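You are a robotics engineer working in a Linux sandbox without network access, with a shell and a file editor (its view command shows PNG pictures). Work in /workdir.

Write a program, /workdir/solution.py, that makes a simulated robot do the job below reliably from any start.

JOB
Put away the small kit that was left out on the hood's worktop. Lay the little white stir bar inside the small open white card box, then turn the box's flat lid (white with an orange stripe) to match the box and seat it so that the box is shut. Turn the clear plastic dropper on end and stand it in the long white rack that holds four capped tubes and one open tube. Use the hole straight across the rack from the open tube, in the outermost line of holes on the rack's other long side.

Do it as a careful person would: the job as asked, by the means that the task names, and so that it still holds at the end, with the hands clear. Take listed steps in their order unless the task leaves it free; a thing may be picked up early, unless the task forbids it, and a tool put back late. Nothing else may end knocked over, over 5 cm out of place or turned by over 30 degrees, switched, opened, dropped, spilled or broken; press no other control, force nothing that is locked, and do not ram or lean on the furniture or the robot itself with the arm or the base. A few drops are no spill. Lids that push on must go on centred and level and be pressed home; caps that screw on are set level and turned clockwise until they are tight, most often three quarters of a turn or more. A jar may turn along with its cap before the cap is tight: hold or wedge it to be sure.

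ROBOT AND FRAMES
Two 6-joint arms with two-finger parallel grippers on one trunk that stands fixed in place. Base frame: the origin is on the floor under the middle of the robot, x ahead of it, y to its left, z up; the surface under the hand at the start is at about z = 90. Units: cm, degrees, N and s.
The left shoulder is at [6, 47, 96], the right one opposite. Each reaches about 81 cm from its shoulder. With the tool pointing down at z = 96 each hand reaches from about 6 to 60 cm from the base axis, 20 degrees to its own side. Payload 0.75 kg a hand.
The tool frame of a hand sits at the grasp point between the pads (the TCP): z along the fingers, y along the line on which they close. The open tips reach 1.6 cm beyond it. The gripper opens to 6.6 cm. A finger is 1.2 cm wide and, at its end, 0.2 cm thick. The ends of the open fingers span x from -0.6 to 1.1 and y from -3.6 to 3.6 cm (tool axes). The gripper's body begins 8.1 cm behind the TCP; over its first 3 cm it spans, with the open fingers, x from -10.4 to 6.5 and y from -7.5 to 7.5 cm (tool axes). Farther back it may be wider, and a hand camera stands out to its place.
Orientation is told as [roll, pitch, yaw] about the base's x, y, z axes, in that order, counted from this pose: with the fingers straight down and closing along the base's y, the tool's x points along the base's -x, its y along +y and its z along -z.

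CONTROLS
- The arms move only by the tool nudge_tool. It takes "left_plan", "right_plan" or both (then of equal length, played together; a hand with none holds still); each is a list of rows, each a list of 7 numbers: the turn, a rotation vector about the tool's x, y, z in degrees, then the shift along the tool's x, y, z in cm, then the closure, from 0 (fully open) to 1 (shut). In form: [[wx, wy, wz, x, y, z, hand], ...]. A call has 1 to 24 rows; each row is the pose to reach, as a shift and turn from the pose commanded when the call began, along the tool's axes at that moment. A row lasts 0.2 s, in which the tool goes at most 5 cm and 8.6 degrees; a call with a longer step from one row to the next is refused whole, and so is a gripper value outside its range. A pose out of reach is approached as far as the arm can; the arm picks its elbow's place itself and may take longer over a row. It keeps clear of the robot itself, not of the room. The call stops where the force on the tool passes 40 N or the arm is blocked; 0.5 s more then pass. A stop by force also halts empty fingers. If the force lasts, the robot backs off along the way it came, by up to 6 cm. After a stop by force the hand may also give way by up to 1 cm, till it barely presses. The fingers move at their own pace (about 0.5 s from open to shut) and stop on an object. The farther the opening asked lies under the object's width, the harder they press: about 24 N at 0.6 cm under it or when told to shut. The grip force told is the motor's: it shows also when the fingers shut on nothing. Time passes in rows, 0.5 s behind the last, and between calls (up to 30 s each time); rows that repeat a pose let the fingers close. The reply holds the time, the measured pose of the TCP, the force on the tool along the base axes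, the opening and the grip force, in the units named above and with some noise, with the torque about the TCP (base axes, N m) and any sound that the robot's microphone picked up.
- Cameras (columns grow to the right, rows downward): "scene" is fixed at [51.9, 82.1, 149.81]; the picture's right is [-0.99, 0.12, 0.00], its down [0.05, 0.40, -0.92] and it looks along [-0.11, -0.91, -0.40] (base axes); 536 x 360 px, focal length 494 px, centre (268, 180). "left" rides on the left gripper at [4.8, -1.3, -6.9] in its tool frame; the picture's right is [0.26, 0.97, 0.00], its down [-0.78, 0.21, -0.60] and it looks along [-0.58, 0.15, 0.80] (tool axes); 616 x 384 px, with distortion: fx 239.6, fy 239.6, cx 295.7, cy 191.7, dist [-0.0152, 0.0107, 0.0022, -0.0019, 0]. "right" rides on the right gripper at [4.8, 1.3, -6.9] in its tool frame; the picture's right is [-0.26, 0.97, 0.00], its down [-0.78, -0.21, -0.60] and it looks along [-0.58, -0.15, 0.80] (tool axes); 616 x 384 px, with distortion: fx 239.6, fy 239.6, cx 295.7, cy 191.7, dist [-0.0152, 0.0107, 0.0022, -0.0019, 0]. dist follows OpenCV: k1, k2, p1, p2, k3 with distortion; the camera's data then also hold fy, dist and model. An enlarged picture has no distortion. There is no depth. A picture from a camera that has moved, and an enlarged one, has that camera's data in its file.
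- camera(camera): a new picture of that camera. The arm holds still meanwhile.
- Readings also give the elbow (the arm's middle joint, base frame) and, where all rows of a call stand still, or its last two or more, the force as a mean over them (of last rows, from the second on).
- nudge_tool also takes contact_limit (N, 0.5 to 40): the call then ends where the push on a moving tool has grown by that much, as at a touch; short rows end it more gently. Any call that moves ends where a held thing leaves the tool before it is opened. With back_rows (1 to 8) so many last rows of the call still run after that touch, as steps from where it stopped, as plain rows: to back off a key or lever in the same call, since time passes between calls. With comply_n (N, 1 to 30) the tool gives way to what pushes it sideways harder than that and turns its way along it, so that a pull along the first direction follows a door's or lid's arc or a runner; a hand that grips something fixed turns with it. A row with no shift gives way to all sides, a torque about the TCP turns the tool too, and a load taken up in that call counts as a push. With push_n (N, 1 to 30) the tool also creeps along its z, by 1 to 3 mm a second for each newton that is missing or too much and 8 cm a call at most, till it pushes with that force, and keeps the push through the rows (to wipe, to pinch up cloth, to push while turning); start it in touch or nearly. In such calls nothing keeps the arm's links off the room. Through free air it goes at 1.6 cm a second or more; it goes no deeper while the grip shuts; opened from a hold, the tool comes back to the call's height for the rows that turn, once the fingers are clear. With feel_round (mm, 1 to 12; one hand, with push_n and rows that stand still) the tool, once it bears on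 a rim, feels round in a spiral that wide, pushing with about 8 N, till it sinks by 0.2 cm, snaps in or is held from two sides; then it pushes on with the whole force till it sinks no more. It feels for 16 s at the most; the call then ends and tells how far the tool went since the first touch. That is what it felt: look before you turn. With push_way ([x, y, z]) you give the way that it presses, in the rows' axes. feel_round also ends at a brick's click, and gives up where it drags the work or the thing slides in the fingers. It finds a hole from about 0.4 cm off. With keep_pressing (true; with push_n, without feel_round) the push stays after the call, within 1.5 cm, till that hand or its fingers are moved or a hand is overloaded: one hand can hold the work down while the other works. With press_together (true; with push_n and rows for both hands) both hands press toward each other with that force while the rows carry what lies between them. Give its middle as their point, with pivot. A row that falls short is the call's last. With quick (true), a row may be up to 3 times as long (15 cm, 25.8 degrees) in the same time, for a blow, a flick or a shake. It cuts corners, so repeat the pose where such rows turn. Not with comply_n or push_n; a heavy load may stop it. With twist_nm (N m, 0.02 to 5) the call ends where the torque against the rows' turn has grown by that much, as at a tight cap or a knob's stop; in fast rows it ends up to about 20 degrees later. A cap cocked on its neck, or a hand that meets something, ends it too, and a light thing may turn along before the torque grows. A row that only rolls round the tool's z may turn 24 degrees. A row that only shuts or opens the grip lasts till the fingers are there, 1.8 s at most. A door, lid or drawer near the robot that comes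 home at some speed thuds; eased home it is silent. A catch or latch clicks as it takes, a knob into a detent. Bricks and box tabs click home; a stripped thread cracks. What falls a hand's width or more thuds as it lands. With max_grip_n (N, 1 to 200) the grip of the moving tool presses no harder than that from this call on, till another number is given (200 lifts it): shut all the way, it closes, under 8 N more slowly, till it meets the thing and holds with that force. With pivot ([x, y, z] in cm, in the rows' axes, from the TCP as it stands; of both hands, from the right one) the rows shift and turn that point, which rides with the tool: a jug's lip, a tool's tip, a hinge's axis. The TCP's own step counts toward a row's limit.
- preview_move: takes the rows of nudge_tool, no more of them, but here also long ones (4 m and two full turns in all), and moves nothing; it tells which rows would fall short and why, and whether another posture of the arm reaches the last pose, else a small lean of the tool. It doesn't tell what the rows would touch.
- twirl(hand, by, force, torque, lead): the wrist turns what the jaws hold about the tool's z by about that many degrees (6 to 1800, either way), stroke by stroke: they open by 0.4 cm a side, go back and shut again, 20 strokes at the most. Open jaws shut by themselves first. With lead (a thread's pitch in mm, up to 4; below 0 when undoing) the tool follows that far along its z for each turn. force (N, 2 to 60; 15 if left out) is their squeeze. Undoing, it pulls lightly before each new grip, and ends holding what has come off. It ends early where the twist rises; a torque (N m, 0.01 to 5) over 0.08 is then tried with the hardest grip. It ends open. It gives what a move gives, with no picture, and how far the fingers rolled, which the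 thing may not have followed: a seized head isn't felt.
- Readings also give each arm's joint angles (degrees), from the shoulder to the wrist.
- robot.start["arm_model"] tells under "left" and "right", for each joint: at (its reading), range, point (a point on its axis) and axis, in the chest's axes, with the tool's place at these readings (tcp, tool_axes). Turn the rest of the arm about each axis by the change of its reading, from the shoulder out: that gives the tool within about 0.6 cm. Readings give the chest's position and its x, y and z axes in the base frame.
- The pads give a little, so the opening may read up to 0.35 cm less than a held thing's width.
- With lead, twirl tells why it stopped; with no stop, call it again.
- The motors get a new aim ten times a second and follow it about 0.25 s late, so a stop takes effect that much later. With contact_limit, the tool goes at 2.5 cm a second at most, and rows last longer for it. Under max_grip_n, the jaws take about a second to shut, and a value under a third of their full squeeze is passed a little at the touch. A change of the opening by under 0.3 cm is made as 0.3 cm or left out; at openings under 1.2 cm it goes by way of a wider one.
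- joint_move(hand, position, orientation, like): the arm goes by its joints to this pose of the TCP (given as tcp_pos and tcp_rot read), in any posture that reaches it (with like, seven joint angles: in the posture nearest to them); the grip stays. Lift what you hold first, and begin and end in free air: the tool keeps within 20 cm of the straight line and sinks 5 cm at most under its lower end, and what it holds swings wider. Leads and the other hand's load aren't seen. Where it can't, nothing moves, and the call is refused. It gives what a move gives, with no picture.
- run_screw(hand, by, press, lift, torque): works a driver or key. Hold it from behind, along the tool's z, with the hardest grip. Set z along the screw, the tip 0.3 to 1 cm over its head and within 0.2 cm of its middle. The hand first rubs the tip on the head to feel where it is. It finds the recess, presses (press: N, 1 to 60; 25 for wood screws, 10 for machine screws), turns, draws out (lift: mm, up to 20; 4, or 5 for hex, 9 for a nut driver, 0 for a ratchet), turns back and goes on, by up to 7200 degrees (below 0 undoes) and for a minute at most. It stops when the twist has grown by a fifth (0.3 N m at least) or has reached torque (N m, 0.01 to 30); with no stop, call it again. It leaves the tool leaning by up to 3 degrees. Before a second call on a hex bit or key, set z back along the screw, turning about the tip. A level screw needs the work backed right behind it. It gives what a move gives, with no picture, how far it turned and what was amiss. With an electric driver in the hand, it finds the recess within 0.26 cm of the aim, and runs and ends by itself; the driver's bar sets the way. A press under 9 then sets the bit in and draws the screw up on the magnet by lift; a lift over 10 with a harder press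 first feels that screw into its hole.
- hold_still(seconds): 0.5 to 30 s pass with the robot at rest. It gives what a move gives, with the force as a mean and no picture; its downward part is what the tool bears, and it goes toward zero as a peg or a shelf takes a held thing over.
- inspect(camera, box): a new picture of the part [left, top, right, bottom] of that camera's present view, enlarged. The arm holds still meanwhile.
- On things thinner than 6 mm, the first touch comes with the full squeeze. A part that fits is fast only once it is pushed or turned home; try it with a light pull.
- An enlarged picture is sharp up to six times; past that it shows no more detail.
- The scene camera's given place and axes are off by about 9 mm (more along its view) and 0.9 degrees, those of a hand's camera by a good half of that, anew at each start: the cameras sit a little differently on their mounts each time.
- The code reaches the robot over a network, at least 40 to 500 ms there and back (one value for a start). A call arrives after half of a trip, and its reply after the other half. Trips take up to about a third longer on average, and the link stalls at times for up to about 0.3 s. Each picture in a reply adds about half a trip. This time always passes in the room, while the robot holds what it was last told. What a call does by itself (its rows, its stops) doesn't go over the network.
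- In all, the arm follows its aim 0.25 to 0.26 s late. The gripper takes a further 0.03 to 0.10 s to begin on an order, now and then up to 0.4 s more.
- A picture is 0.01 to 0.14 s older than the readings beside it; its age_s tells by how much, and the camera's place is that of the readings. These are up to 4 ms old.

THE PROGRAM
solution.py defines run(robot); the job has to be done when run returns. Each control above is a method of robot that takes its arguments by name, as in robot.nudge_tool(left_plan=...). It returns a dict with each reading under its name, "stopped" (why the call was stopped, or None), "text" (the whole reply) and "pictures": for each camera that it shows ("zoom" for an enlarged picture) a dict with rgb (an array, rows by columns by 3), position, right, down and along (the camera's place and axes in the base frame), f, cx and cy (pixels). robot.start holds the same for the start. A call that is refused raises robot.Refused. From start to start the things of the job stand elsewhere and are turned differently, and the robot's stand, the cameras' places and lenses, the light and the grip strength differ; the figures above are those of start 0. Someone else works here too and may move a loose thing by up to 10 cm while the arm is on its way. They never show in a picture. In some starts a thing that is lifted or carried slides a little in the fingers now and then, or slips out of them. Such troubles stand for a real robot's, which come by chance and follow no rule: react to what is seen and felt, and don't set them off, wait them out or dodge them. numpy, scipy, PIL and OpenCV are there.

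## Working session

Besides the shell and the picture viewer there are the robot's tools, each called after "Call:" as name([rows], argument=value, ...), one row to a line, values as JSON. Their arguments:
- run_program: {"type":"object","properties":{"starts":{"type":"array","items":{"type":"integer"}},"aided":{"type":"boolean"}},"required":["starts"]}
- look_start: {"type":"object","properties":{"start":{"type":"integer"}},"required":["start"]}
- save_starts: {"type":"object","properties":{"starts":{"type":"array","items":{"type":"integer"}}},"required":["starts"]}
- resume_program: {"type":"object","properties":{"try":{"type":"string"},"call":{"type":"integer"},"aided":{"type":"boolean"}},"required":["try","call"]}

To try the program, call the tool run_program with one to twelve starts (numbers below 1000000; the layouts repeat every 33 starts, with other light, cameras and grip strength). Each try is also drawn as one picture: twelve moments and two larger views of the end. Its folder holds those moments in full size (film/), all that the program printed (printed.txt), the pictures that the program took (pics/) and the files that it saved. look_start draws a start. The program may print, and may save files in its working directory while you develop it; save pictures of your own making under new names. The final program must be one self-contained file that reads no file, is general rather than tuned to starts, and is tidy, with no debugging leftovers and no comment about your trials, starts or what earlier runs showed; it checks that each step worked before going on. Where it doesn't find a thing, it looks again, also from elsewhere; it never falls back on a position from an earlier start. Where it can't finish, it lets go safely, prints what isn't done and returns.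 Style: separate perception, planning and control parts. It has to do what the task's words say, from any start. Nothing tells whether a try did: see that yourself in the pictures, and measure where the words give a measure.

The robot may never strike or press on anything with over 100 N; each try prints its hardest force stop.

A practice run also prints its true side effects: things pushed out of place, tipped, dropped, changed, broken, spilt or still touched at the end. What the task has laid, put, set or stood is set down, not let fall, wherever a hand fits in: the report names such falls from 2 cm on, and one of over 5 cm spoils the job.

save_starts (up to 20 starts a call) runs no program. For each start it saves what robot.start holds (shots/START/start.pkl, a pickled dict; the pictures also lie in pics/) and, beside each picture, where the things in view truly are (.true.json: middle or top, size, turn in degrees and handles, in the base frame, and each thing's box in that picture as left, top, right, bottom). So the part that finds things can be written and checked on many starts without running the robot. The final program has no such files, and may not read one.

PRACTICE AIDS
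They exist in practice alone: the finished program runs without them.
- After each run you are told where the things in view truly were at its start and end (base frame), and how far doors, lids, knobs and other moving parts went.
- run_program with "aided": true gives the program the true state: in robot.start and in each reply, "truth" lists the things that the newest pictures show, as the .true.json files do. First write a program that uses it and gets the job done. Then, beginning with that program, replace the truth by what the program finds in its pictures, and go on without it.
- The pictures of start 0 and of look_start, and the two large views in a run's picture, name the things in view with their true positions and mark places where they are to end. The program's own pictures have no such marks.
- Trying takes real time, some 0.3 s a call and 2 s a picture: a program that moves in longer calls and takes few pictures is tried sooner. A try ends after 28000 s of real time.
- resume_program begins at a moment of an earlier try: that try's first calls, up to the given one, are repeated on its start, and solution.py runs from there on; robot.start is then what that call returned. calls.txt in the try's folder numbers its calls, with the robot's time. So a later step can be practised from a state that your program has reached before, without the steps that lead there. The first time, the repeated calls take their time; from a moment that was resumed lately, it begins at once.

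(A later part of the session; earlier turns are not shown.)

Call:
run_program(starts=[8,14,32], aided=true)

```text
start 8: the program ran to its end; ended at 90 s after 65 calls; force stops 0; side effects: none; picture: runs/006_start8/film.png
truly, at the start (base frame, cm): stir bar middle [41.8, -8.4, 90.5], turned 148.0 degrees; indicator paper box middle [46.2, 9.4, 91.3], turned -3.0 degrees; dropper middle [48.9, -1.9, 90.7], turned -93.0 degrees; sample rack front hole top [60.2, -1.5, 90.5], turned -92.0 degrees; heat knob middle [32.9, -16.5, 96.6], turned to 0.0 degrees (shut 0.0, open 270.0); large flask middle [44.8, -21.0, 110.1], turned -104.0 degrees; rubber stopper middle [61.0, 32.0, 103.7], turned -60.0 degrees; thermometer middle [44.8, -21.4, 116.6], turned -135.0 degrees; stir knob middle [32.9, -26.0, 96.6], turned to 90.0 degrees (shut 0.0, open 270.0); hotplate stirrer middle [41.3, -21.2, 115.0], turned -90.0 degrees; box lid middle [38.0, 10.0, 90.1], turned -90.0 degrees; small flask middle [61.0, 32.0, 96.8], turned -60.0 degrees; hotplate power switch middle [39.9, -29.3, 92.9], turned to 11.0 degrees (shut -11.0, open 11.0); mixer switch middle [65.1, 42.6, 92.9], turned to -11.0 degrees (shut -11.0, open 11.0); mixer cup middle [72.0, 45.0, 100.0], slid to -0.0 (shut 0.0, open 0.4); sample rack middle [63.1, -0.7, 92.6], turned -92.0 degrees
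truly, at the end (base frame, cm): stir bar middle [41.8, -8.4, 90.5], turned 148.0 degrees; indicator paper box middle [46.2, 9.4, 91.3], turned -3.0 degrees; dropper middle [48.9, -1.9, 90.7], turned -93.0 degrees; sample rack front hole top [60.2, -1.5, 90.5], turned -92.0 degrees; box lid middle [38.0, 10.0, 90.1], turned -90.0 degrees; large flask middle [44.8, -21.0, 110.1], turned -104.0 degrees; heat knob middle [32.9, -16.5, 96.6], turned to 0.0 degrees (shut 0.0, open 270.0); sample rack middle [63.1, -0.7, 92.6], turned -92.0 degrees; hotplate stirrer middle [41.3, -21.2, 115.0], turned -90.0 degrees; thermometer middle [44.8, -21.4, 116.6], turned -135.0 degrees; stir knob middle [32.9, -26.0, 96.6], turned to 90.0 degrees (shut 0.0, open 270.0); hotplate power switch middle [39.9, -29.3, 92.9], turned to 11.0 degrees (shut -11.0, open 11.0); hotplate cord middle [77.1, -12.9, 91.7]; rubber stopper middle [61.0, 32.0, 103.7], turned -60.0 degrees; small flask middle [61.0, 32.0, 96.8], turned -60.0 degrees
truly, parts that move: heat knob turns from 0 (shut) to 270 (open) degrees: 0 at the start, 0 to 0 on the way, 0 at the end; stir knob turns from 0 (shut) to 270 (open) degrees: 90 at the start, 90 to 90 on the way, 90 at the end; hotplate power switch turns from -11 (shut) to 11 (open) degrees: 11 at the start, 11 to 11 on the way, 11 at the end; mixer switch turns from -11 (shut) to 11 (open) degrees: -11 at the start, -11 to -11 on the way, -11 at the end; mixer cup slides from 0 (shut) to 4 (open) mm: -0 at the start, -0 to -0 on the way, -0 at the end
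  0.49  0.2   0.29  0.3 ]
plan 0.1
route 3 [ 51.  23.  64. -37.  60. -67.] clear [1.8  1.08] 0.1
  miss [-0.05 -0.05  0.5   0.29 -0.36  0.02] [-0.09 -1.33 -0.3  -0.15 -0.09 -0.02  0.11  0.95  0.48  0.21  0.29  0.3 ]
plan 0.1
route 2 [  50.   26.   58.  -35.   63. -100.] clear [0.98 1.51] 0.1
  miss [ 0.01  0.11  0.    0.3  -0.03 -0.25] [-0.06 -1.28 -0.36 -0.17 -0.09  0.24  0.11  0.97  0.51  0.22  0.28  0.25]
plan 0.2
route 2 [ 68.  31.  59. -34.  54. 139.] clear [1.39 3.92] 0.1
  miss [ 0.   -0.04  0.4  -0.28 -0.51 -0.01] [-0.03 -1.33 -0.48 -0.28  0.08  0.02  0.11  0.94  0.43  0.18  0.22  0.21]
plan 0.1
route 2 [ 48.  38.  57.   8.  37. 109.] clear [3.92 2.64] 0.1
  miss [0.02 0.08 0.04 0.3  0.11 0.27] [-0.03 -1.3  -0.56  0.01  0.08 -0.17  0.11  0.94  0.45  0.19  0.23  0.23]
plan 0.1
route 2 [53. 26. 57. -7. 88.  5.] clear [2.6  2.88] 0.1
  miss [-0.17 -0.07  0.04 -0.01  0.18 -0.17] [-0.01 -1.36 -0.52  0.07  0.23 -0.02  0.11  0.96  0.45  0.18  0.25  0.22]
plan 0.1
route 2 [  43.   30.   55.   21.   65. -157.] clear [2.88 0.51] 0.1
  miss [-0.03 -0.01 -0.31 -0.18  0.28 -0.17] [-0.   -1.31 -0.46  0.04  0.21  0.12  0.11  0.98  0.44  0.17  0.25  0.22]
[-0.07  0.    0.11] [-0.06  0.01  0.12] [-0.05  0.01  0.11] [-0.02 -1.42 -0.42  0.18  0.14  0.05  0.11  1.01  0.42  0.19  0.25  0.22]
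[ 0.15  0.05 -0.1 ] [ 0.05 -0.03 -0.06] [ 0.02  0.07 -0.02] [-0.01 -1.42 -0.44  0.11 -0.03  0.07  0.11  1.01  0.42  0.21  0.22  0.23]
[ 0.12  0.03 -0.06] [ 0.    0.03 -0.03] [-0.01  0.04 -0.05] [-0.04 -1.36 -0.46  0.13 -0.1   0.07  0.12  1.02  0.43  0.21  0.22  0.23]
[-0.06  0.06 -0.01] [-0.01 -0.02 -0.07] [-0.04  0.04  0.04] [ 0.   -1.35 -0.47  0.07 -0.1  -0.03  0.12  1.02  0.43  0.2   0.22  0.21]
[-0.04  0.02 -0.16] [-0.09  0.04  0.16] [0.01 0.07 0.15] [ 0.01 -1.31 -0.47  0.11 -0.13 -0.01  0.13  1.02  0.44  0.21  0.22  0.21]
[-0.06 -0.06  0.4 ] [-0.01 -0.04  0.  ] [-0.01 -0.13  0.12] [ 0.01 -1.51 -0.48  0.03 -0.05  0.01  0.12  1.03  0.43  0.2   0.2   0.21]
[ 0.07 -0.03 -0.16] [-0.12  0.07  0.11] [-0.   -0.01 -0.07] [ 0.01 -1.51 -0.47  0.08 -0.05 -0.01  0.12  1.03  0.42  0.2   0.19  0.21]
[ 0.01 -0.03 -0.1 ] [ 0.02 -0.03 -0.1 ] [-0.08  0.05  0.05] [ 0.01 -1.52 -0.45  0.13 -0.06  0.    0.12  1.03  0.43  0.2   0.19  0.21]
[0.06 0.04 0.02] [-0.07 -0.06 -0.09] [-0.03 -0.05 -0.09] [ 0.01 -1.51 -0.44  0.11  0.1   0.01  0.12  1.03  0.42  0.19  0.19  0.21]
[ 0.06 -0.06  0.22] [-0.01  0.11 -0.06] [ 0.07 -0.04 -0.17] [ 0.01 -1.61 -0.48  0.09  0.01 -0.03  0.12  1.03  0.42  0.17  0.19  0.21]

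start 14: the program crashed; ended at 8 s after 3 calls; force stops 0; side effects: none; picture: runs/006_start14/film.png
truly, at the start (base frame, cm): stir bar middle [42.6, -10.4, 90.5], turned 34.0 degrees; indicator paper box middle [33.7, -1.7, 91.4], turned 138.0 degrees; dropper middle [45.6, 6.0, 90.7], turned 78.0 degrees; sample rack front hole top [60.2, -1.5, 90.5], turned -92.0 degrees; funnel clamp middle [38.7, -62.1, 111.0], turned -131.0 degrees; funnel adaptor middle [41.2, -59.3, 107.9], turned -131.0 degrees; filter funnel middle [41.5, -58.8, 118.7], turned -104.0 degrees; filter flask middle [41.9, -58.6, 99.6], turned -131.0 degrees; spare hose middle [33.0, -76.2, 89.1]; box lid middle [38.0, 10.0, 90.1], turned -90.0 degrees; pliers middle [37.4, -84.0, 90.7], turned 178.0 degrees; rubber stopper middle [61.0, 32.0, 103.7], turned -60.0 degrees; retort stand middle [42.9, -56.5, 121.0], turned -90.0 degrees; pliers handle middle [36.3, -86.8, 90.6], turned to 0.0 degrees (shut 0.0, open 24.0); small flask middle [61.0, 32.0, 96.8], turned -60.0 degrees; spout cap middle [51.5, -91.4, 103.2], turned -172.0 degrees
truly, at the end (base frame, cm): stir bar middle [42.6, -10.4, 90.5], turned 34.0 degrees; indicator paper box middle [33.7, -1.7, 91.4], turned 138.0 degrees; dropper middle [45.6, 6.0, 90.7], turned 78.0 degrees; sample rack front hole top [60.2, -1.5, 90.5], turned -92.0 degrees; funnel clamp middle [38.7, -62.1, 111.0], turned -131.0 degrees; funnel adaptor middle [41.2, -59.3, 107.9], turned -131.0 degrees; filter funnel middle [41.5, -58.8, 118.7], turned -104.0 degrees; filter flask middle [41.9, -58.6, 99.6], turned -131.0 degrees; spare hose middle [33.0, -76.2, 89.1]; pliers middle [37.4, -84.0, 90.7], turned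 178.0 degrees; retort stand middle [42.9, -56.5, 121.0], turned -90.0 degrees; pliers handle middle [36.3, -86.8, 90.6], turned to 0.0 degrees (shut 0.0, open 24.0); spout cap middle [51.5, -91.4, 103.2], turned -172.0 degrees; white wipe middle [39.2, -93.6, 90.1], its own corners [[33.6, -90.9, 90.1], [33.9, -90.9, 90.2], [44.8, -91.2, 90.2], [44.5, -91.2, 90.1]], 55% lying open; wash bottle middle [51.4, -90.7, 95.6], turned -172.0 degrees; cold water valve middle [18.0, -100.1, 113.5], turned to 180.0 degrees (shut 0.0, open 180.0)
truly, parts that move: pliers handle turns from 0 (shut) to 24 (open) degrees: 0 at the start, 0 to 0 on the way, 0 at the end; cold water valve turns from 0 (shut) to 180 (open) degrees: 180 at the start, 180 to 180 on the way, 180 at the end
route 3 [-38. -45. 115.   0. 110. -38.] clear [0.88 4.22] 0.3
  miss [ 0.61 -0.27 -0.16  1.61  1.49  0.36] [ 0.   -0.02 -0.2   0.26 -0.05  0.    0.15  0.61  0.37  0.24  0.39  0.25]
t: 8.2
left_tcp_pos: [14.16, 40.48, 111.87]
left_tcp_rot: [-1.6, -1.4, -0.5]
left_force: [3.7, -3.5, 5.0]
left_wrist_torque: [-0.08, -0.25, 0.11]
left_width: 6.6
left_grip_force: 0.0
left_joint angles: [37.9, -47.5, 0.0, 115.7, 0.4, 109.8, 37.5]
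left_elbow: [-8.3, 58.11, 120.7]
right_tcp_pos: [32.41, -71.9, 110.91]
right_tcp_rot: [0.1, 0.4, -0.1]
right_force: [-0.7, 0.0, 2.5]
right_wrist_torque: [-0.16, -0.14, 0.0]
right_width: 6.6
right_grip_force: 0.1
right_joint angles: [-43.2, 1.7, 0.0, 78.6, -0.2, 100.1, -43.2]
right_elbow: [10.98, -51.71, 125.81]
chest position: [0.0, -0.0, 95.99]
chest axes: [[1.0, 0.0, 0.0], [0.0, 1.0, 0.0], [0.0, 0.0, 1.0]]
plan 0.1
route None [  52.   22.   64.    1.   83. -153.] clear [0.82 3.22] 32.4
Traceback (most recent call last):
  File "solution.py", line 5, in run
    try: go(rob)
         ~~^^^^^
  File "solution.py", line 34, in go
    pts=apply(H,grid(np.linspace(*x,3),np.linspace(*y,3),[0])); look(pts,24,[pts])
                                                                ~~~~^^^^^^^^^^^^^^
  File "solution.py", line 30, in look
    travel(a,sp,q); seen.append(q)
    ~~~~~~^^^^^^^^
  File "solution.py", line 20, in travel
    a.follow(way[1:]); print('  miss',a.miss(a.kinematics.forward(q)),a.friction.state)
             ~~~^^^^
TypeError: 'NoneType' object is not subscriptable

start 32: the program ran to its end; ended at 120 s after 68 calls; force stops 0; side effects: none; picture: runs/006_start32/film.png
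truly, at the start (base frame, cm): stir bar middle [37.8, 29.7, 90.5], turned 109.0 degrees; indicator paper box middle [40.6, 39.8, 91.3], turned -175.0 degrees; dropper middle [48.9, 35.7, 90.7], turned -95.0 degrees; sample rack front hole top [60.2, 38.5, 90.5], turned -92.0 degrees; heat knob middle [32.9, 23.5, 96.6], turned to 0.0 degrees (shut 0.0, open 270.0); thermometer middle [44.8, 18.6, 116.6], turned -135.0 degrees; large flask middle [44.8, 19.0, 110.1], turned -104.0 degrees; pump plug middle [19.1, -60.5, 98.5], turned -117.0 degrees; pliers handle middle [36.3, -46.7, 90.6], turned to 0.0 degrees (shut 0.0, open 24.0); spout cap middle [51.5, -51.4, 103.2], turned -172.0 degrees; pliers middle [37.4, -44.0, 90.7], turned 178.0 degrees; hotplate stirrer middle [41.3, 18.8, 115.0], turned -90.0 degrees; stir knob middle [32.9, 14.0, 96.6], turned to 90.0 degrees (shut 0.0, open 270.0); funnel clamp middle [38.7, -22.1, 111.0], turned -131.0 degrees; white wipe middle [39.2, -53.6, 90.1], its own corners [[33.6, -50.9, 90.1], [33.9, -50.9, 90.2], [44.8, -51.2, 90.2], [44.5, -51.2, 90.1]], 55% lying open; spare hose middle [33.1, -36.2, 89.1]
truly, at the end (base frame, cm): stir bar middle [37.8, 29.7, 90.5], turned 109.0 degrees; indicator paper box middle [40.6, 39.8, 91.3], turned -175.0 degrees; dropper middle [48.9, 35.7, 90.7], turned -95.0 degrees; sample rack front hole top [60.2, 38.5, 90.5], turned -92.0 degrees; cold water valve middle [18.0, -60.1, 113.5], turned to 180.0 degrees (shut 0.0, open 180.0); box lid middle [38.0, 50.0, 90.1], turned -90.0 degrees; pump plug middle [19.1, -60.5, 98.5], turned -117.0 degrees; tube cap middle [65.9, 36.4, 99.9], turned -120.0 degrees; sample rack middle [63.1, 39.3, 92.6], turned -92.0 degrees;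 tube cap middle [65.8, 34.5, 99.9], turned -105.0 degrees; blank tube middle [65.9, 38.3, 94.5], turned -90.0 degrees; sample tube middle [65.9, 36.4, 95.3], turned -120.0 degrees; tube cap middle [65.8, 32.6, 99.9], turned -70.0 degrees; sample tube middle [65.8, 34.5, 95.3], turned -105.0 degrees; tube cap middle [65.7, 30.7, 99.9], turned -115.0 degrees; sample tube middle [65.8, 32.6, 95.3], turned -70.0 degrees
truly, parts that move: heat knob turns from 0 (shut) to 270 (open) degrees: 0 at the start, 0 to 0 on the way, 0 at the end; pliers handle turns from 0 (shut) to 24 (open) degrees: 0 at the start, 0 to 0 on the way, 0 at the end; stir knob turns from 0 (shut) to 270 (open) degrees: 90 at the start, 90 to 90 on the way, 90 at the end; air valve turns from 0 (shut) to 180 (open) degrees: -0 at the start, -0 to -0 on the way, -0 at the end; cold water valve turns from 0 (shut) to 180 (open) degrees: 180 at the start, 180 to 180 on the way, 180 at the end
  0.36  0.18  0.2   0.26]
plan 0.1
route 2 [-21.   4.  94.  39.  49. 152.] clear [4.74 4.68] 0.1
  miss [ 0.11  0.05  0.15  0.01 -0.28 -0.25] [ 0.01 -0.8  -0.4   0.04 -0.1   0.14  0.18  0.6   0.37  0.19  0.15  0.27]
plan 0.1
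route 2 [-19.  19.  52.   7.  99.  54.] clear [4.67 1.08] 0.1
  miss [ 0.    0.02  0.04 -0.03 -0.22  0.14] [ 0.01 -0.84 -0.39  0.09 -0.18  0.04  0.18  0.59  0.36  0.19  0.14  0.29]
plan 0.1
route 2 [ -6.  -2.  96.   0.  86. -11.] clear [1.05 4.76] 0.1
  miss [-0.17  0.01  0.11 -0.1  -0.01 -0.04] [ 0.02 -1.01 -0.3   0.05 -0.11  0.09  0.18  0.64  0.37  0.19  0.12  0.29]
plan 0.1
route 2 [-40. -15. 116.  47.  60.  44.] clear [4.75 4.79] 0.1
  miss [ 0.05 -0.01 -0.12  0.02  0.11  0.26] [ 0.05 -0.9  -0.33  0.04 -0.05 -0.05  0.18  0.62  0.37  0.19  0.12  0.26]
plan 0.1
route 2 [-44. -28. 128.  21.  35.  92.] clear [4.79 3.24] 0.1
  miss [ 0.03 -0.07 -0.19  0.16  0.12  0.01] [ 0.03 -0.78 -0.29  0.07 -0.08 -0.09  0.18  0.61  0.37  0.19  0.12  0.26]
plan 0.2
route 2 [  9.  -8. 115. -50.  52. -41.] clear [3.38 3.66] 0.2
  miss [ 0.01 -0.08  0.15 -0.13 -0.03 -0.1 ] [-0.02 -0.81 -0.37  0.01  0.01 -0.15  0.18  0.61  0.39  0.19  0.14  0.27]
[-0.01 -0.01 -0.11] [ 0.01  0.06 -0.03] [ 0.02  0.05 -0.01] [-0.   -0.8  -0.31 -0.04 -0.05 -0.02  0.17  0.62  0.4   0.19  0.15  0.28]
[-0.01 -0.06  0.32] [-0.   -0.04  0.16] [-0.01 -0.03  0.13] [ 0.01 -1.03 -0.31 -0.18 -0.07  0.03  0.17  0.69  0.43  0.18  0.16  0.29]
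[ 0.01 -0.   -0.1 ] [-0.01 -0.01 -0.12] [ 0.07  0.12 -0.06] [-0.01 -0.91 -0.31 -0.13 -0.04 -0.03  0.18  0.72  0.43  0.18  0.16  0.28]
[ 0.06  0.06 -0.04] [-0.05 -0.09  0.01] [ 0.08 -0.    0.02] [ 0.03 -0.94 -0.27 -0.24 -0.17 -0.02  0.18  0.73  0.42  0.16  0.13  0.28]
[-0.03  0.03 -0.08] [-0.01 -0.02 -0.03] [0.05 0.05 0.07] [ 0.03 -0.87 -0.3  -0.18 -0.04 -0.02  0.18  0.74  0.43  0.16  0.14  0.28]
[0.09 0.03 0.08] [ 0.03 -0.    0.04] [-0.01 -0.02  0.01] [ 0.02 -0.87 -0.31 -0.17 -0.04 -0.09  0.18  0.74  0.43  0.16  0.14  0.28]
[ 0.06 -0.06  0.12] [-0.01  0.03 -0.02] [-0.01  0.02 -0.02] [ 0.03 -0.89 -0.35 -0.21 -0.04  0.05  0.18  0.74  0.44  0.15  0.14  0.27]
[-0.01  0.03 -0.04] [-0.02  0.03 -0.04] [-0.02  0.02 -0.05] [ 0.05 -0.89 -0.35 -0.22  0.01  0.14  0.18  0.74  0.44  0.15  0.14  0.28]
[-0.02  0.02 -0.06] [-0.02  0.02 -0.07] [-0.04 -0.01  0.01] [ 0.06 -0.89 -0.34 -0.24  0.01  0.19  0.18  0.74  0.44  0.15  0.14  0.29]
[ 0.05  0.05 -0.13] [-0.    0.02 -0.  ] [ 0.02 -0.09  0.05] [ 0.04 -0.79 -0.36 -0.15 -0.02  0.13  0.18  0.75  0.45  0.16  0.15  0.29]
```

```bash
cd /workdir && ls -la . src dev runs && cat src/p0_head.py src/p1_geometry.py src/p2_picture.py
```

```text
.:
total 40
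drwxr-xr-x  9 agent agent 4096 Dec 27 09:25 .
drwxr-xr-x 22 root  root  4096 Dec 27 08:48 ..
drwxr-xr-x  3 agent agent 4096 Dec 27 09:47 dev
drwxr-xr-x  2 agent agent 4096 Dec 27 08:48 pics
drwxr-xr-x 10 agent agent 4096 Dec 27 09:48 runs
drwxr-xr-x 34 agent agent 4096 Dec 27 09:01 shots
-rw-r--r--  1 agent agent 2862 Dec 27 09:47 solution.py
drwxr-xr-x  2 agent agent 4096 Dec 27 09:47 src
drwxr-xr-x  3 agent agent 4096 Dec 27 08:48 start0
drwxr-xr-x  2 agent agent 4096 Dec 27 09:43 tmp

dev:
total 128
drwxr-xr-x 3 agent agent 4096 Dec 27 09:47 .
drwxr-xr-x 9 agent agent 4096 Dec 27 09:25 ..
drwxr-xr-x 2 agent agent 4096 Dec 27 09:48 __pycache__
-rw-r--r-- 1 agent agent  431 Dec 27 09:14 an1.py
-rw-r--r-- 1 agent agent 2941 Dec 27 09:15 an2.py
-rw-r--r-- 1 agent agent  241 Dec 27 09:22 an3.py
-rw-r--r-- 1 agent agent  379 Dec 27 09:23 an4.py
-rw-r--r-- 1 agent agent  387 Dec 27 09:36 an5.py
-rw-r--r-- 1 agent agent 1110 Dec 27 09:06 common.py
-rw-r--r-- 1 agent agent  151 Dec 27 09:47 devrun.py
-rw-r--r-- 1 agent agent  822 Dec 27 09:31 fing.py
-rw-r--r-- 1 agent agent 3891 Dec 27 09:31 fing2.py
-rw-r--r-- 1 agent agent 1159 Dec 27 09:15 geo1.py
-rw-r--r-- 1 agent agent 2753 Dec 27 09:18 kin0.py
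-rw-r--r-- 1 agent agent  344 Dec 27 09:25 lib.py
-rw-r--r-- 1 agent agent  925 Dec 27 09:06 map.py
-rw-r--r-- 1 agent agent  305 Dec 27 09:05 mm.py
-rw-r--r-- 1 agent agent  356 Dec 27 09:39 model.py
-rw-r--r-- 1 agent agent  828 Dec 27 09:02 mont.py
-rw-r--r-- 1 agent agent 1193 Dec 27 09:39 ovl.py
-rw-r--r-- 1 agent agent 2420 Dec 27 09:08 rob.py
-rw-r--r-- 1 agent agent 1572 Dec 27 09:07 scenecal.py
-rw-r--r-- 1 agent agent 5230 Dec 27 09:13 sfm.py
-rw-r--r-- 1 agent agent  778 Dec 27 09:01 summ.py
-rw-r--r-- 1 agent agent  592 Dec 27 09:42 t1.py
-rw-r--r-- 1 agent agent 1991 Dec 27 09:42 t2.py
-rw-r--r-- 1 agent agent 3032 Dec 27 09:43 t3.py
-rw-r--r-- 1 agent agent 2098 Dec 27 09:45 t4.py
-rw-r--r-- 1 agent agent 1040 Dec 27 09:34 tab.py
-rw-r--r-- 1 agent agent  340 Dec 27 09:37 v1.py
-rw-r--r-- 1 agent agent  997 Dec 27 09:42 viz.py

runs:
total 40
drwxr-xr-x 10 agent agent 4096 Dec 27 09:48 .
drwxr-xr-x  9 agent agent 4096 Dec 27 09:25 ..
drwxr-xr-x  4 agent agent 4096 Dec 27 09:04 003_start4
drwxr-xr-x  4 agent agent 4096 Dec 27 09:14 004_start0
drwxr-xr-x  4 agent agent 4096 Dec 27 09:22 005_start12
drwxr-xr-x  4 agent agent 4096 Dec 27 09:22 005_start15
drwxr-xr-x  4 agent agent 4096 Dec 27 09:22 005_start6
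drwxr-xr-x  4 agent agent 4096 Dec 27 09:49 006_start14
drwxr-xr-x  4 agent agent 4096 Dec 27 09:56 006_start32
drwxr-xr-x  4 agent agent 4096 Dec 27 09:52 006_start8

src:
total 72
drwxr-xr-x 2 agent agent  4096 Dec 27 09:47 .
drwxr-xr-x 9 agent agent  4096 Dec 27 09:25 ..
-rw-r--r-- 1 agent agent   160 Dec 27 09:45 p0_head.py
-rw-r--r-- 1 agent agent  6194 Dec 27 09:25 p1_geometry.py
-rw-r--r-- 1 agent agent 11020 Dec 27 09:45 p2_picture.py
-rw-r--r-- 1 agent agent 14429 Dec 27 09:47 p3_shapes.py
-rw-r--r-- 1 agent agent  4737 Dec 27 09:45 p4_world.py
-rw-r--r-- 1 agent agent  7749 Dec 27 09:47 p5_planning.py
-rw-r--r-- 1 agent agent  6180 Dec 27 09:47 p6_control.py
import copy
from typing import NamedTuple

import cv2
import numpy as np
from scipy.sparse.csgraph import dijkstra
from scipy.spatial.transform import Rotation
# ----------------------------------------------------------------------------------------------
# Geometry (cm and degrees; poses are 4 x 4 matrices, and most functions take stacks of them)
# ----------------------------------------------------------------------------------------------

UP = np.array([0.0, 0.0, 1.0])


def unit(v):
    v = np.asarray(v, float)
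    return v / np.maximum(np.linalg.norm(v, axis=-1, keepdims=True), 1e-9)


def pose(rotation=None, position=(0.0, 0.0, 0.0)):
    rotation = np.eye(3) if rotation is None else np.asarray(rotation, float)
    position = np.asarray(position, float)
    out = np.zeros(np.broadcast_shapes(rotation.shape[:-2], position.shape[:-1]) + (4, 4))
    out[..., :3, :3], out[..., :3, 3], out[..., 3, 3] = rotation, position, 1.0
    return out


def turn(axis, angle):
    """Rotation about the x (0), y (1) or z (2) axis."""
    angle = np.radians(angle)
    out = np.zeros(np.shape(angle) + (3, 3))
    i, j = (axis + 1) % 3, (axis + 2) % 3
    out[..., axis, axis] = 1.0
    out[..., i, i] = out[..., j, j] = np.cos(angle)
    out[..., j, i] = np.sin(angle)
    out[..., i, j] = -np.sin(angle)
    return out


def from_rotvec(vector):
    vector = np.asarray(vector, float)
    matrices = Rotation.from_rotvec(np.radians(vector).reshape(-1, 3)).as_matrix()
    return matrices.reshape(vector.shape[:-1] + (3, 3))


def to_rotvec(rotation):
    vectors = Rotation.from_matrix(np.reshape(rotation, (-1, 3, 3))).as_rotvec()
    return np.degrees(vectors).reshape(np.shape(rotation)[:-2] + (3,))


def inverse(T):
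    back = np.swapaxes(T[..., :3, :3], -1, -2)
    return pose(back, -(back @ T[..., :3, 3:])[..., 0])


def apply(T, points):
    return np.asarray(points, float) @ np.swapaxes(T[..., :3, :3], -1, -2) + (
        T[..., None, :3, 3] if T.ndim > 2 else T[:3, 3])


def displaced(T, twist):
    """T shifted by twist[:3] and turned about its own origin by twist[3:], in base axes."""
    twist = np.asarray(twist, float)
    return pose(from_rotvec(twist[..., 3:]) @ T[..., :3, :3], T[..., :3, 3] + twist[..., :3])


def shifted(T, shift):
    return pose(T[..., :3, :3], T[..., :3, 3] + shift)


def difference(A, B):
    """The twist that displaces B to A."""
    rotation = A[..., :3, :3] @ np.swapaxes(B[..., :3, :3], -1, -2)
    return np.concatenate([A[..., :3, 3] - B[..., :3, 3], to_rotvec(rotation)], -1)


def heading(vector):
    return np.degrees(np.arctan2(vector[..., 1], vector[..., 0]))


def wrap(angle, period=360.0):
    return (angle + period / 2) % period - period / 2


def grid(*ranges):
    """All combinations of the given values, one to a row."""
    return np.stack(np.meshgrid(*ranges, indexing="ij"), -1).reshape(-1, len(ranges)).astype(float)


class Kinematics:
    """One arm: waist, shoulder, elbow and a spherical wrist, with the right arm's signs."""

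    JOINTS = [0, 1, 3, 4, 5, 6]

    def __init__(self, start, side):
        model = start["arm_model"][side]
        at, point, axis, limits = (np.array(model[key], float)[self.JOINTS]
                                   for key in ("at", "point", "axis", "range"))
        upper, fore, hand = point[2] - point[1], point[4] - point[2], model["tcp"] - point[4]
        self.side = side
        self.shoulder = point[1] + np.round(start["chest position"], 1)
        self.lengths = np.linalg.norm([upper, fore, hand], axis=1)
        self.signs = np.sign([axis[0, 2], 1, 1, axis[3] @ fore, 1, axis[5] @ hand])
        self.limits = np.sort(limits * self.signs[:, None], axis=1)
        outward = turn(2, at[0] * self.signs[0])[:, 0]
        self.crank = np.degrees(np.arctan2(upper @ outward, upper[2])) - at[1]

    def joints(self, reading):
        return np.array(reading[self.side + "_joint angles"], float)[self.JOINTS] * self.signs

    def chain(self, q):
        """The elbow's place, the forearm's pose at the wrist, and the tool's pose."""
        q = np.asarray(q, float)
        waist = turn(2, q[..., 0])
        elbow = self.shoulder + self.lengths[0] * (waist @ turn(1, q[..., 1] + self.crank))[..., 2]
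        fore = waist @ turn(1, q[..., 1] + q[..., 2]) @ turn(2, q[..., 3])
        wrist = elbow + self.lengths[1] * fore[..., 2]
        tool = fore @ turn(1, q[..., 4]) @ turn(2, q[..., 5])
        return elbow, pose(fore, wrist), pose(tool, wrist + self.lengths[2] * tool[..., 2])

    def forward(self, q):
        return self.chain(q)[2]

    def solve(self, T, flip=False):
        """Joint angles, elbow up, for tool poses; NaN where they are out of reach."""
        upper, fore, hand = self.lengths
        wrist = T[..., :3, 3] - hand * T[..., :3, 2] - self.shoulder
        cosine = ((wrist ** 2).sum(-1) - upper ** 2 - fore ** 2) / (2 * upper * fore)
        bend = np.arccos(np.where(abs(cosine) < 1, cosine, np.nan))
        lean = (np.arctan2(np.hypot(wrist[..., 0], wrist[..., 1]), wrist[..., 2])
                - np.arctan2(fore * np.sin(bend), upper + fore * np.cos(bend)))
        q = [heading(wrist), np.degrees(lean) - self.crank, np.degrees(bend) + self.crank]
        M = np.swapaxes(turn(2, q[0]) @ turn(1, q[1] + q[2]), -1, -2) @ T[..., :3, :3]
        s = -1.0 if flip else 1.0
        q += [np.degrees(np.arctan2(s * M[..., 1, 2], s * M[..., 0, 2])),
              s * np.degrees(np.arccos(np.clip(M[..., 2, 2], -1, 1))),
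              np.degrees(np.arctan2(s * M[..., 2, 1], -s * M[..., 2, 0]))]
        return np.stack(q, -1)

    def gravity(self, q):
        """The links' weight as a torque on each joint (N m, roughly)."""
        elbow, fore, tool = self.chain(q)
        wrist = fore[..., :3, 3]
        side = turn(2, np.asarray(q)[..., 0])[..., 1]
        weights = [(8.0, (self.shoulder + elbow) / 2), (7.5, (elbow + wrist) / 2),
                   (9.0, (wrist + tool[..., :3, 3]) / 2)]
        joints = [(self.shoulder, side, 0), (elbow, side, 1),
                  (wrist, fore[..., :3, 2], 2), (wrist, fore[..., :3, 1], 2)]
        torques = [sum((np.cross(at - origin, -w * UP) * axis).sum(-1) for w, at in weights[first:])
                   for origin, axis, first in joints]
        none = np.zeros_like(torques[0])
        return np.stack([none, *torques, none], -1) / 100
# ----------------------------------------------------------------------------------------------
# Perception 1: pictures, and straight edges in them
# ----------------------------------------------------------------------------------------------

NOWHERE = -3e4


class Picture:
    """One picture with its lens. `told` is the camera's pose as read, `pose` the best estimate."""

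    def __init__(self, data):
        self.rgb = data["rgb"].astype(np.float32)
        self.height, self.width = self.rgb.shape[:2]
        self.focal = np.array([data["f"], data.get("fy", data["f"])], float)
        self.centre = np.array([data["cx"], data["cy"]], float) - 0.5
        self.distortion = np.array(data.get("dist", np.zeros(5)), float)
        axes = np.stack([data["right"], data["down"], data["along"]], 1)
        self.told = pose(Rotation.from_matrix(axes).as_matrix(), data["position"])
        self.pose = self.told
        self.view = None
        self.channels = {}
        dark = self.channel("bright") < 0.4 * np.percentile(self.channel("bright"), 80)
        dark = (dark & (np.ptp(self.rgb, axis=2) < 40)).astype(np.uint8)
        dark = cv2.morphologyEx(dark, cv2.MORPH_OPEN, np.ones((5, 5)))
        self.free = 1.0 - cv2.dilate(dark, np.ones((5, 5))).astype(np.float32)

    def without(self, clouds):
        """A copy in which the outlines of these point clouds count as hidden."""
        other = copy.copy(self)
        other.free = self.free.copy()
        for cloud in clouds:
            pixels = self.project(cloud)
            pixels = pixels[pixels[:, 0] > NOWHERE]
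            if len(pixels) > 2:
                cv2.fillConvexPoly(other.free, cv2.convexHull(np.rint(pixels).astype(np.int32)), 0)
        return other

    @property
    def eye(self):
        return self.pose[:3, 3]

    def channel(self, name):
        if name not in self.channels:
            r, g, b = cv2.split(cv2.GaussianBlur(self.rgb, (0, 0), 0.7))
            self.channels[name] = {
                "bright": lambda: (r + g + b) / 3,
                "warm": lambda: (r + g) / 2 - b,
                "pale": lambda: (r + g + b) / 3 + 2 * ((r + g) / 2 - b),
                "orange": lambda: np.minimum(r - b, 2.5 * (g - b)),
                "red": lambda: r - np.maximum(g, b),
                "blue": lambda: b - np.maximum(r, g),
                "cyan": lambda: np.minimum(g, b) - r,
            }[name]()
        return self.channels[name]

    def plane(self, points):
        """Points of the room on the camera's ideal image plane."""
        local = (np.asarray(points, float) - self.eye) @ self.pose[:3, :3]
        return local[..., :2] / np.where(local[..., 2:] > 0.5, local[..., 2:], np.nan)

    def pixel(self, plane):
        k1, k2, p1, p2, k3 = self.distortion
        x, y = plane[..., 0], plane[..., 1]
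        r2 = x * x + y * y
        gain = 1 + r2 * (k1 + r2 * (k2 + r2 * k3))
        bent = np.stack([x * gain + 2 * p1 * x * y + p2 * (r2 + 2 * x * x),
                         y * gain + p1 * (r2 + 2 * y * y) + 2 * p2 * x * y], -1)
        return np.where(r2[..., None] < 6, bent * self.focal + self.centre, NOWHERE)

    def unbend(self, pixels):
        lens = np.array([[self.focal[0], 0, self.centre[0]], [0, self.focal[1], self.centre[1]],
                         [0, 0, 1]])
        pixels = np.asarray(pixels, float)
        return cv2.undistortPoints(pixels.reshape(-1, 1, 2), lens,
                                   self.distortion).reshape(pixels.shape)

    def project(self, points):
        return self.pixel(self.plane(points))

    def rays(self, plane):
        return unit(np.concatenate([plane, np.ones_like(plane[..., :1])], -1) @ self.pose[:3, :3].T)

    def at_height(self, pixels, height):
        """Where the pixels' rays meet a level plane; NaN for those that do not go down."""
        rays = self.rays(self.unbend(pixels))
        fall = np.where(rays[..., 2:] < -0.05, rays[..., 2:], np.nan)
        return self.eye + rays * (height - self.eye[2]) / fall

    def scale(self, points):
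        """Pixels to the cm at these points."""
        depth = (np.asarray(points, float) - self.eye) @ self.pose[:3, 2]
        return self.focal[0] / np.maximum(depth, 0.5)

    def sample(self, image, pixels, outside=None):
        flat = np.reshape(pixels, (-1, 2)).astype(np.float32)
        count = len(flat)
        flat = np.resize(flat, (-(-count // 1024), 1024, 2))
        border = cv2.BORDER_REPLICATE if outside is None else cv2.BORDER_CONSTANT
        values = cv2.remap(image, flat, None, cv2.INTER_LINEAR, borderMode=border,
                           borderValue=outside or 0)
        return values.ravel()[:count].reshape(np.shape(pixels)[:-1])

    def shows(self, points):
        """Which points lie inside the picture and not behind the dark parts of the robot."""
        return self.sample(self.free, self.project(points), outside=0) > 0.99


class Edge(NamedTuple):
    """A straight edge of a model: the channel falls from `inside` of it to `outside`."""
    start: np.ndarray
    end: np.ndarray
    outward: np.ndarray
    channel: str = "bright"
    slack: float = 0.02
    ridge: float = 0.0

    def moved(self, T):
        return self._replace(start=apply(T, self.start), end=apply(T, self.end),
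                             outward=T[:3, :3] @ self.outward)


class Marks(NamedTuple):
    """Measurements: each point is seen on the image line through `seen` across `normal`."""
    points: np.ndarray
    seen: np.ndarray
    normal: np.ndarray
    sigma: np.ndarray

    @staticmethod
    def join(parts):
        empty = Marks(np.zeros((0, 3)), np.zeros((0, 2)), np.zeros((0, 2)), np.zeros(0))
        return Marks(*map(np.concatenate, zip(empty, *parts)))

    def moved(self, T):
        return self._replace(points=apply(T, self.points))

    def residuals(self, camera, T):
        """Misfit in sigmas, and its derivative by a twist of the thing about its origin."""
        world = apply(T, self.points)
        local = (world - camera[:3, 3]) @ camera[:3, :3]
        plane = local[:, :2] / local[:, 2:]
        slope = np.c_[self.normal, -(self.normal * plane).sum(1)] / local[:, 2:]
        slope = slope @ camera[:3, :3].T / self.sigma[:, None]
        misfit = ((plane - self.seen) * self.normal).sum(1) / self.sigma
        return misfit, np.c_[slope, np.radians(np.cross(world - T[:3, 3], slope))]


def edge_samples(picture, edge, count):
    """Points along an edge, their places on the image plane, and its outward normal there."""
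    points = edge.start + np.linspace(0.06, 0.94, count)[:, None] * (edge.end - edge.start)
    plane = picture.plane(points)
    along = unit(plane[-1] - plane[0])
    normal = np.array([along[1], -along[0]])
    middle = points[count // 2]
    outward = picture.plane(middle + 0.05 * edge.outward) - picture.plane(middle)
    return points, plane, normal * (1.0 if normal @ outward >= 0 else -1.0)


def measure_edge(picture, edge, reach, masked=True):
    """Find an edge within `reach` pixels of where it is expected: (Marks, contrast) or None."""
    count, step, focal = 24, 0.5, picture.focal[0]
    points, plane, normal = edge_samples(picture, edge, count)
    if not np.isfinite(plane).all() or np.linalg.norm(plane[-1] - plane[0]) * focal < 4:
        return None
    scale = picture.scale(points).mean()
    arm = max(2, round(edge.ridge * scale / step)) if edge.ridge else 2
    span = int(np.ceil(reach / step)) + 1
    offsets = np.arange(-span - arm, span + arm + 1) * step
    across = plane[:, None] + offsets[:, None] / focal * normal
    spacing = (plane[1] - plane[0]) / 3
    pixels = picture.pixel(across + np.arange(-1, 2)[:, None, None, None] * spacing)
    profile = picture.sample(picture.channel(edge.channel), pixels).mean(0)
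    before, here, after = profile[:, :-2 * arm], profile[:, arm:-arm], profile[:, 2 * arm:]
    response = here - (before + after) / 2 if edge.ridge else before - after
    mask = picture.free if masked else np.ones_like(picture.free)
    usable = picture.sample(mask, pixels[1][:, arm:-arm], outside=0) > 0.99
    if usable.any(1).sum() < 6:
        return None
    response = np.where(usable, response, 0.0)

    # The line with the most support, then each sample's own peak beside that line.
    where = np.linspace(0, 1, count)
    ends = grid(np.arange(1, 2 * span), np.arange(1, 2 * span))
    ends = ends[abs(ends[:, 0] - ends[:, 1]) <= max(4, span)]
    lines = np.rint(ends[:, :1] + (ends[:, 1:] - ends[:, :1]) * where).astype(int)
    support = np.sqrt(np.maximum(response, 0))[np.arange(count), lines].sum(1)
    line = lines[np.argmax(support * (1 - 0.15 * ((ends - span) ** 2).mean(1) / span ** 2))]
    rows = np.arange(count)[:, None]
    near = np.clip(line[:, None] + np.arange(-2, 3), 1, 2 * span - 1)
    peak = near[rows[:, 0], response[rows, near].argmax(1)]
    low, top, high = response[rows, peak[:, None] + np.arange(-1, 2)].T
    good = usable[rows, peak[:, None] + np.arange(-1, 2)].all(1)
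    good &= (top >= np.maximum(low, high)) & (top > 1.5)
    if good.sum() < 6:
        return None
    good &= top > 0.3 * np.median(top[good])
    found = (peak - span + 0.5 * (low - high) / np.minimum(low - 2 * top + high, -1e-3)) * step
    basis = np.c_[np.ones(count), (plane - plane[0]) @ unit(plane[-1] - plane[0]) * focal]
    for limit in (1.0, 0.7, 0.7):
        if good.sum() < max(6, 0.45 * usable.any(1).sum()):
            return None
        fitted = basis @ np.linalg.lstsq(basis[good], found[good], rcond=None)[0]
        good &= abs(found - fitted) < limit
    if good.sum() < 5:
        return None
    kept = np.flatnonzero(good)
    kept = kept[[len(kept) // 8, -1 - len(kept) // 8]]
    scatter = np.std((found - fitted)[good])
    sigma = np.hypot(np.hypot(0.12, 0.5 * scatter), edge.slack * scale) / focal
    marks = Marks(points[kept], plane[kept] + fitted[kept, None] / focal * normal,
                  np.tile(normal, (2, 1)), np.full(2, sigma))
    return marks, float(np.median(top[good]))


def blobs(picture, channel, level, least):
    """Connected patches of a colour, each as an array of pixels."""
    mask = (picture.channel(channel) > level).astype(np.uint8)
    count, labels, stats, _ = cv2.connectedComponentsWithStats(mask)
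    return [np.argwhere(labels == i)[:, ::-1].astype(float)
            for i in range(1, count) if stats[i, cv2.CC_STAT_AREA] >= least]


def fit_pose(marks, camera, T, sigma, axes=np.eye(3)):
    """The pose near T that suits the marks; `sigma` says how free it is along and about `axes`."""
    freedom = np.kron(np.eye(2), axes) * np.asarray(sigma, float)
    x = np.zeros(6)
    for soft in (20.0, 8.0, 3.0, 2.0, 2.0):
        misfit, slope = marks.residuals(camera, displaced(T, freedom @ x))
        slope = slope @ freedom
        weight = 1 / (1 + (misfit / soft) ** 2)
        x -= np.linalg.solve(slope.T @ (slope * weight[:, None]) + np.eye(6),
                             slope.T @ (misfit * weight) + x)
    return displaced(T, freedom @ x)
```

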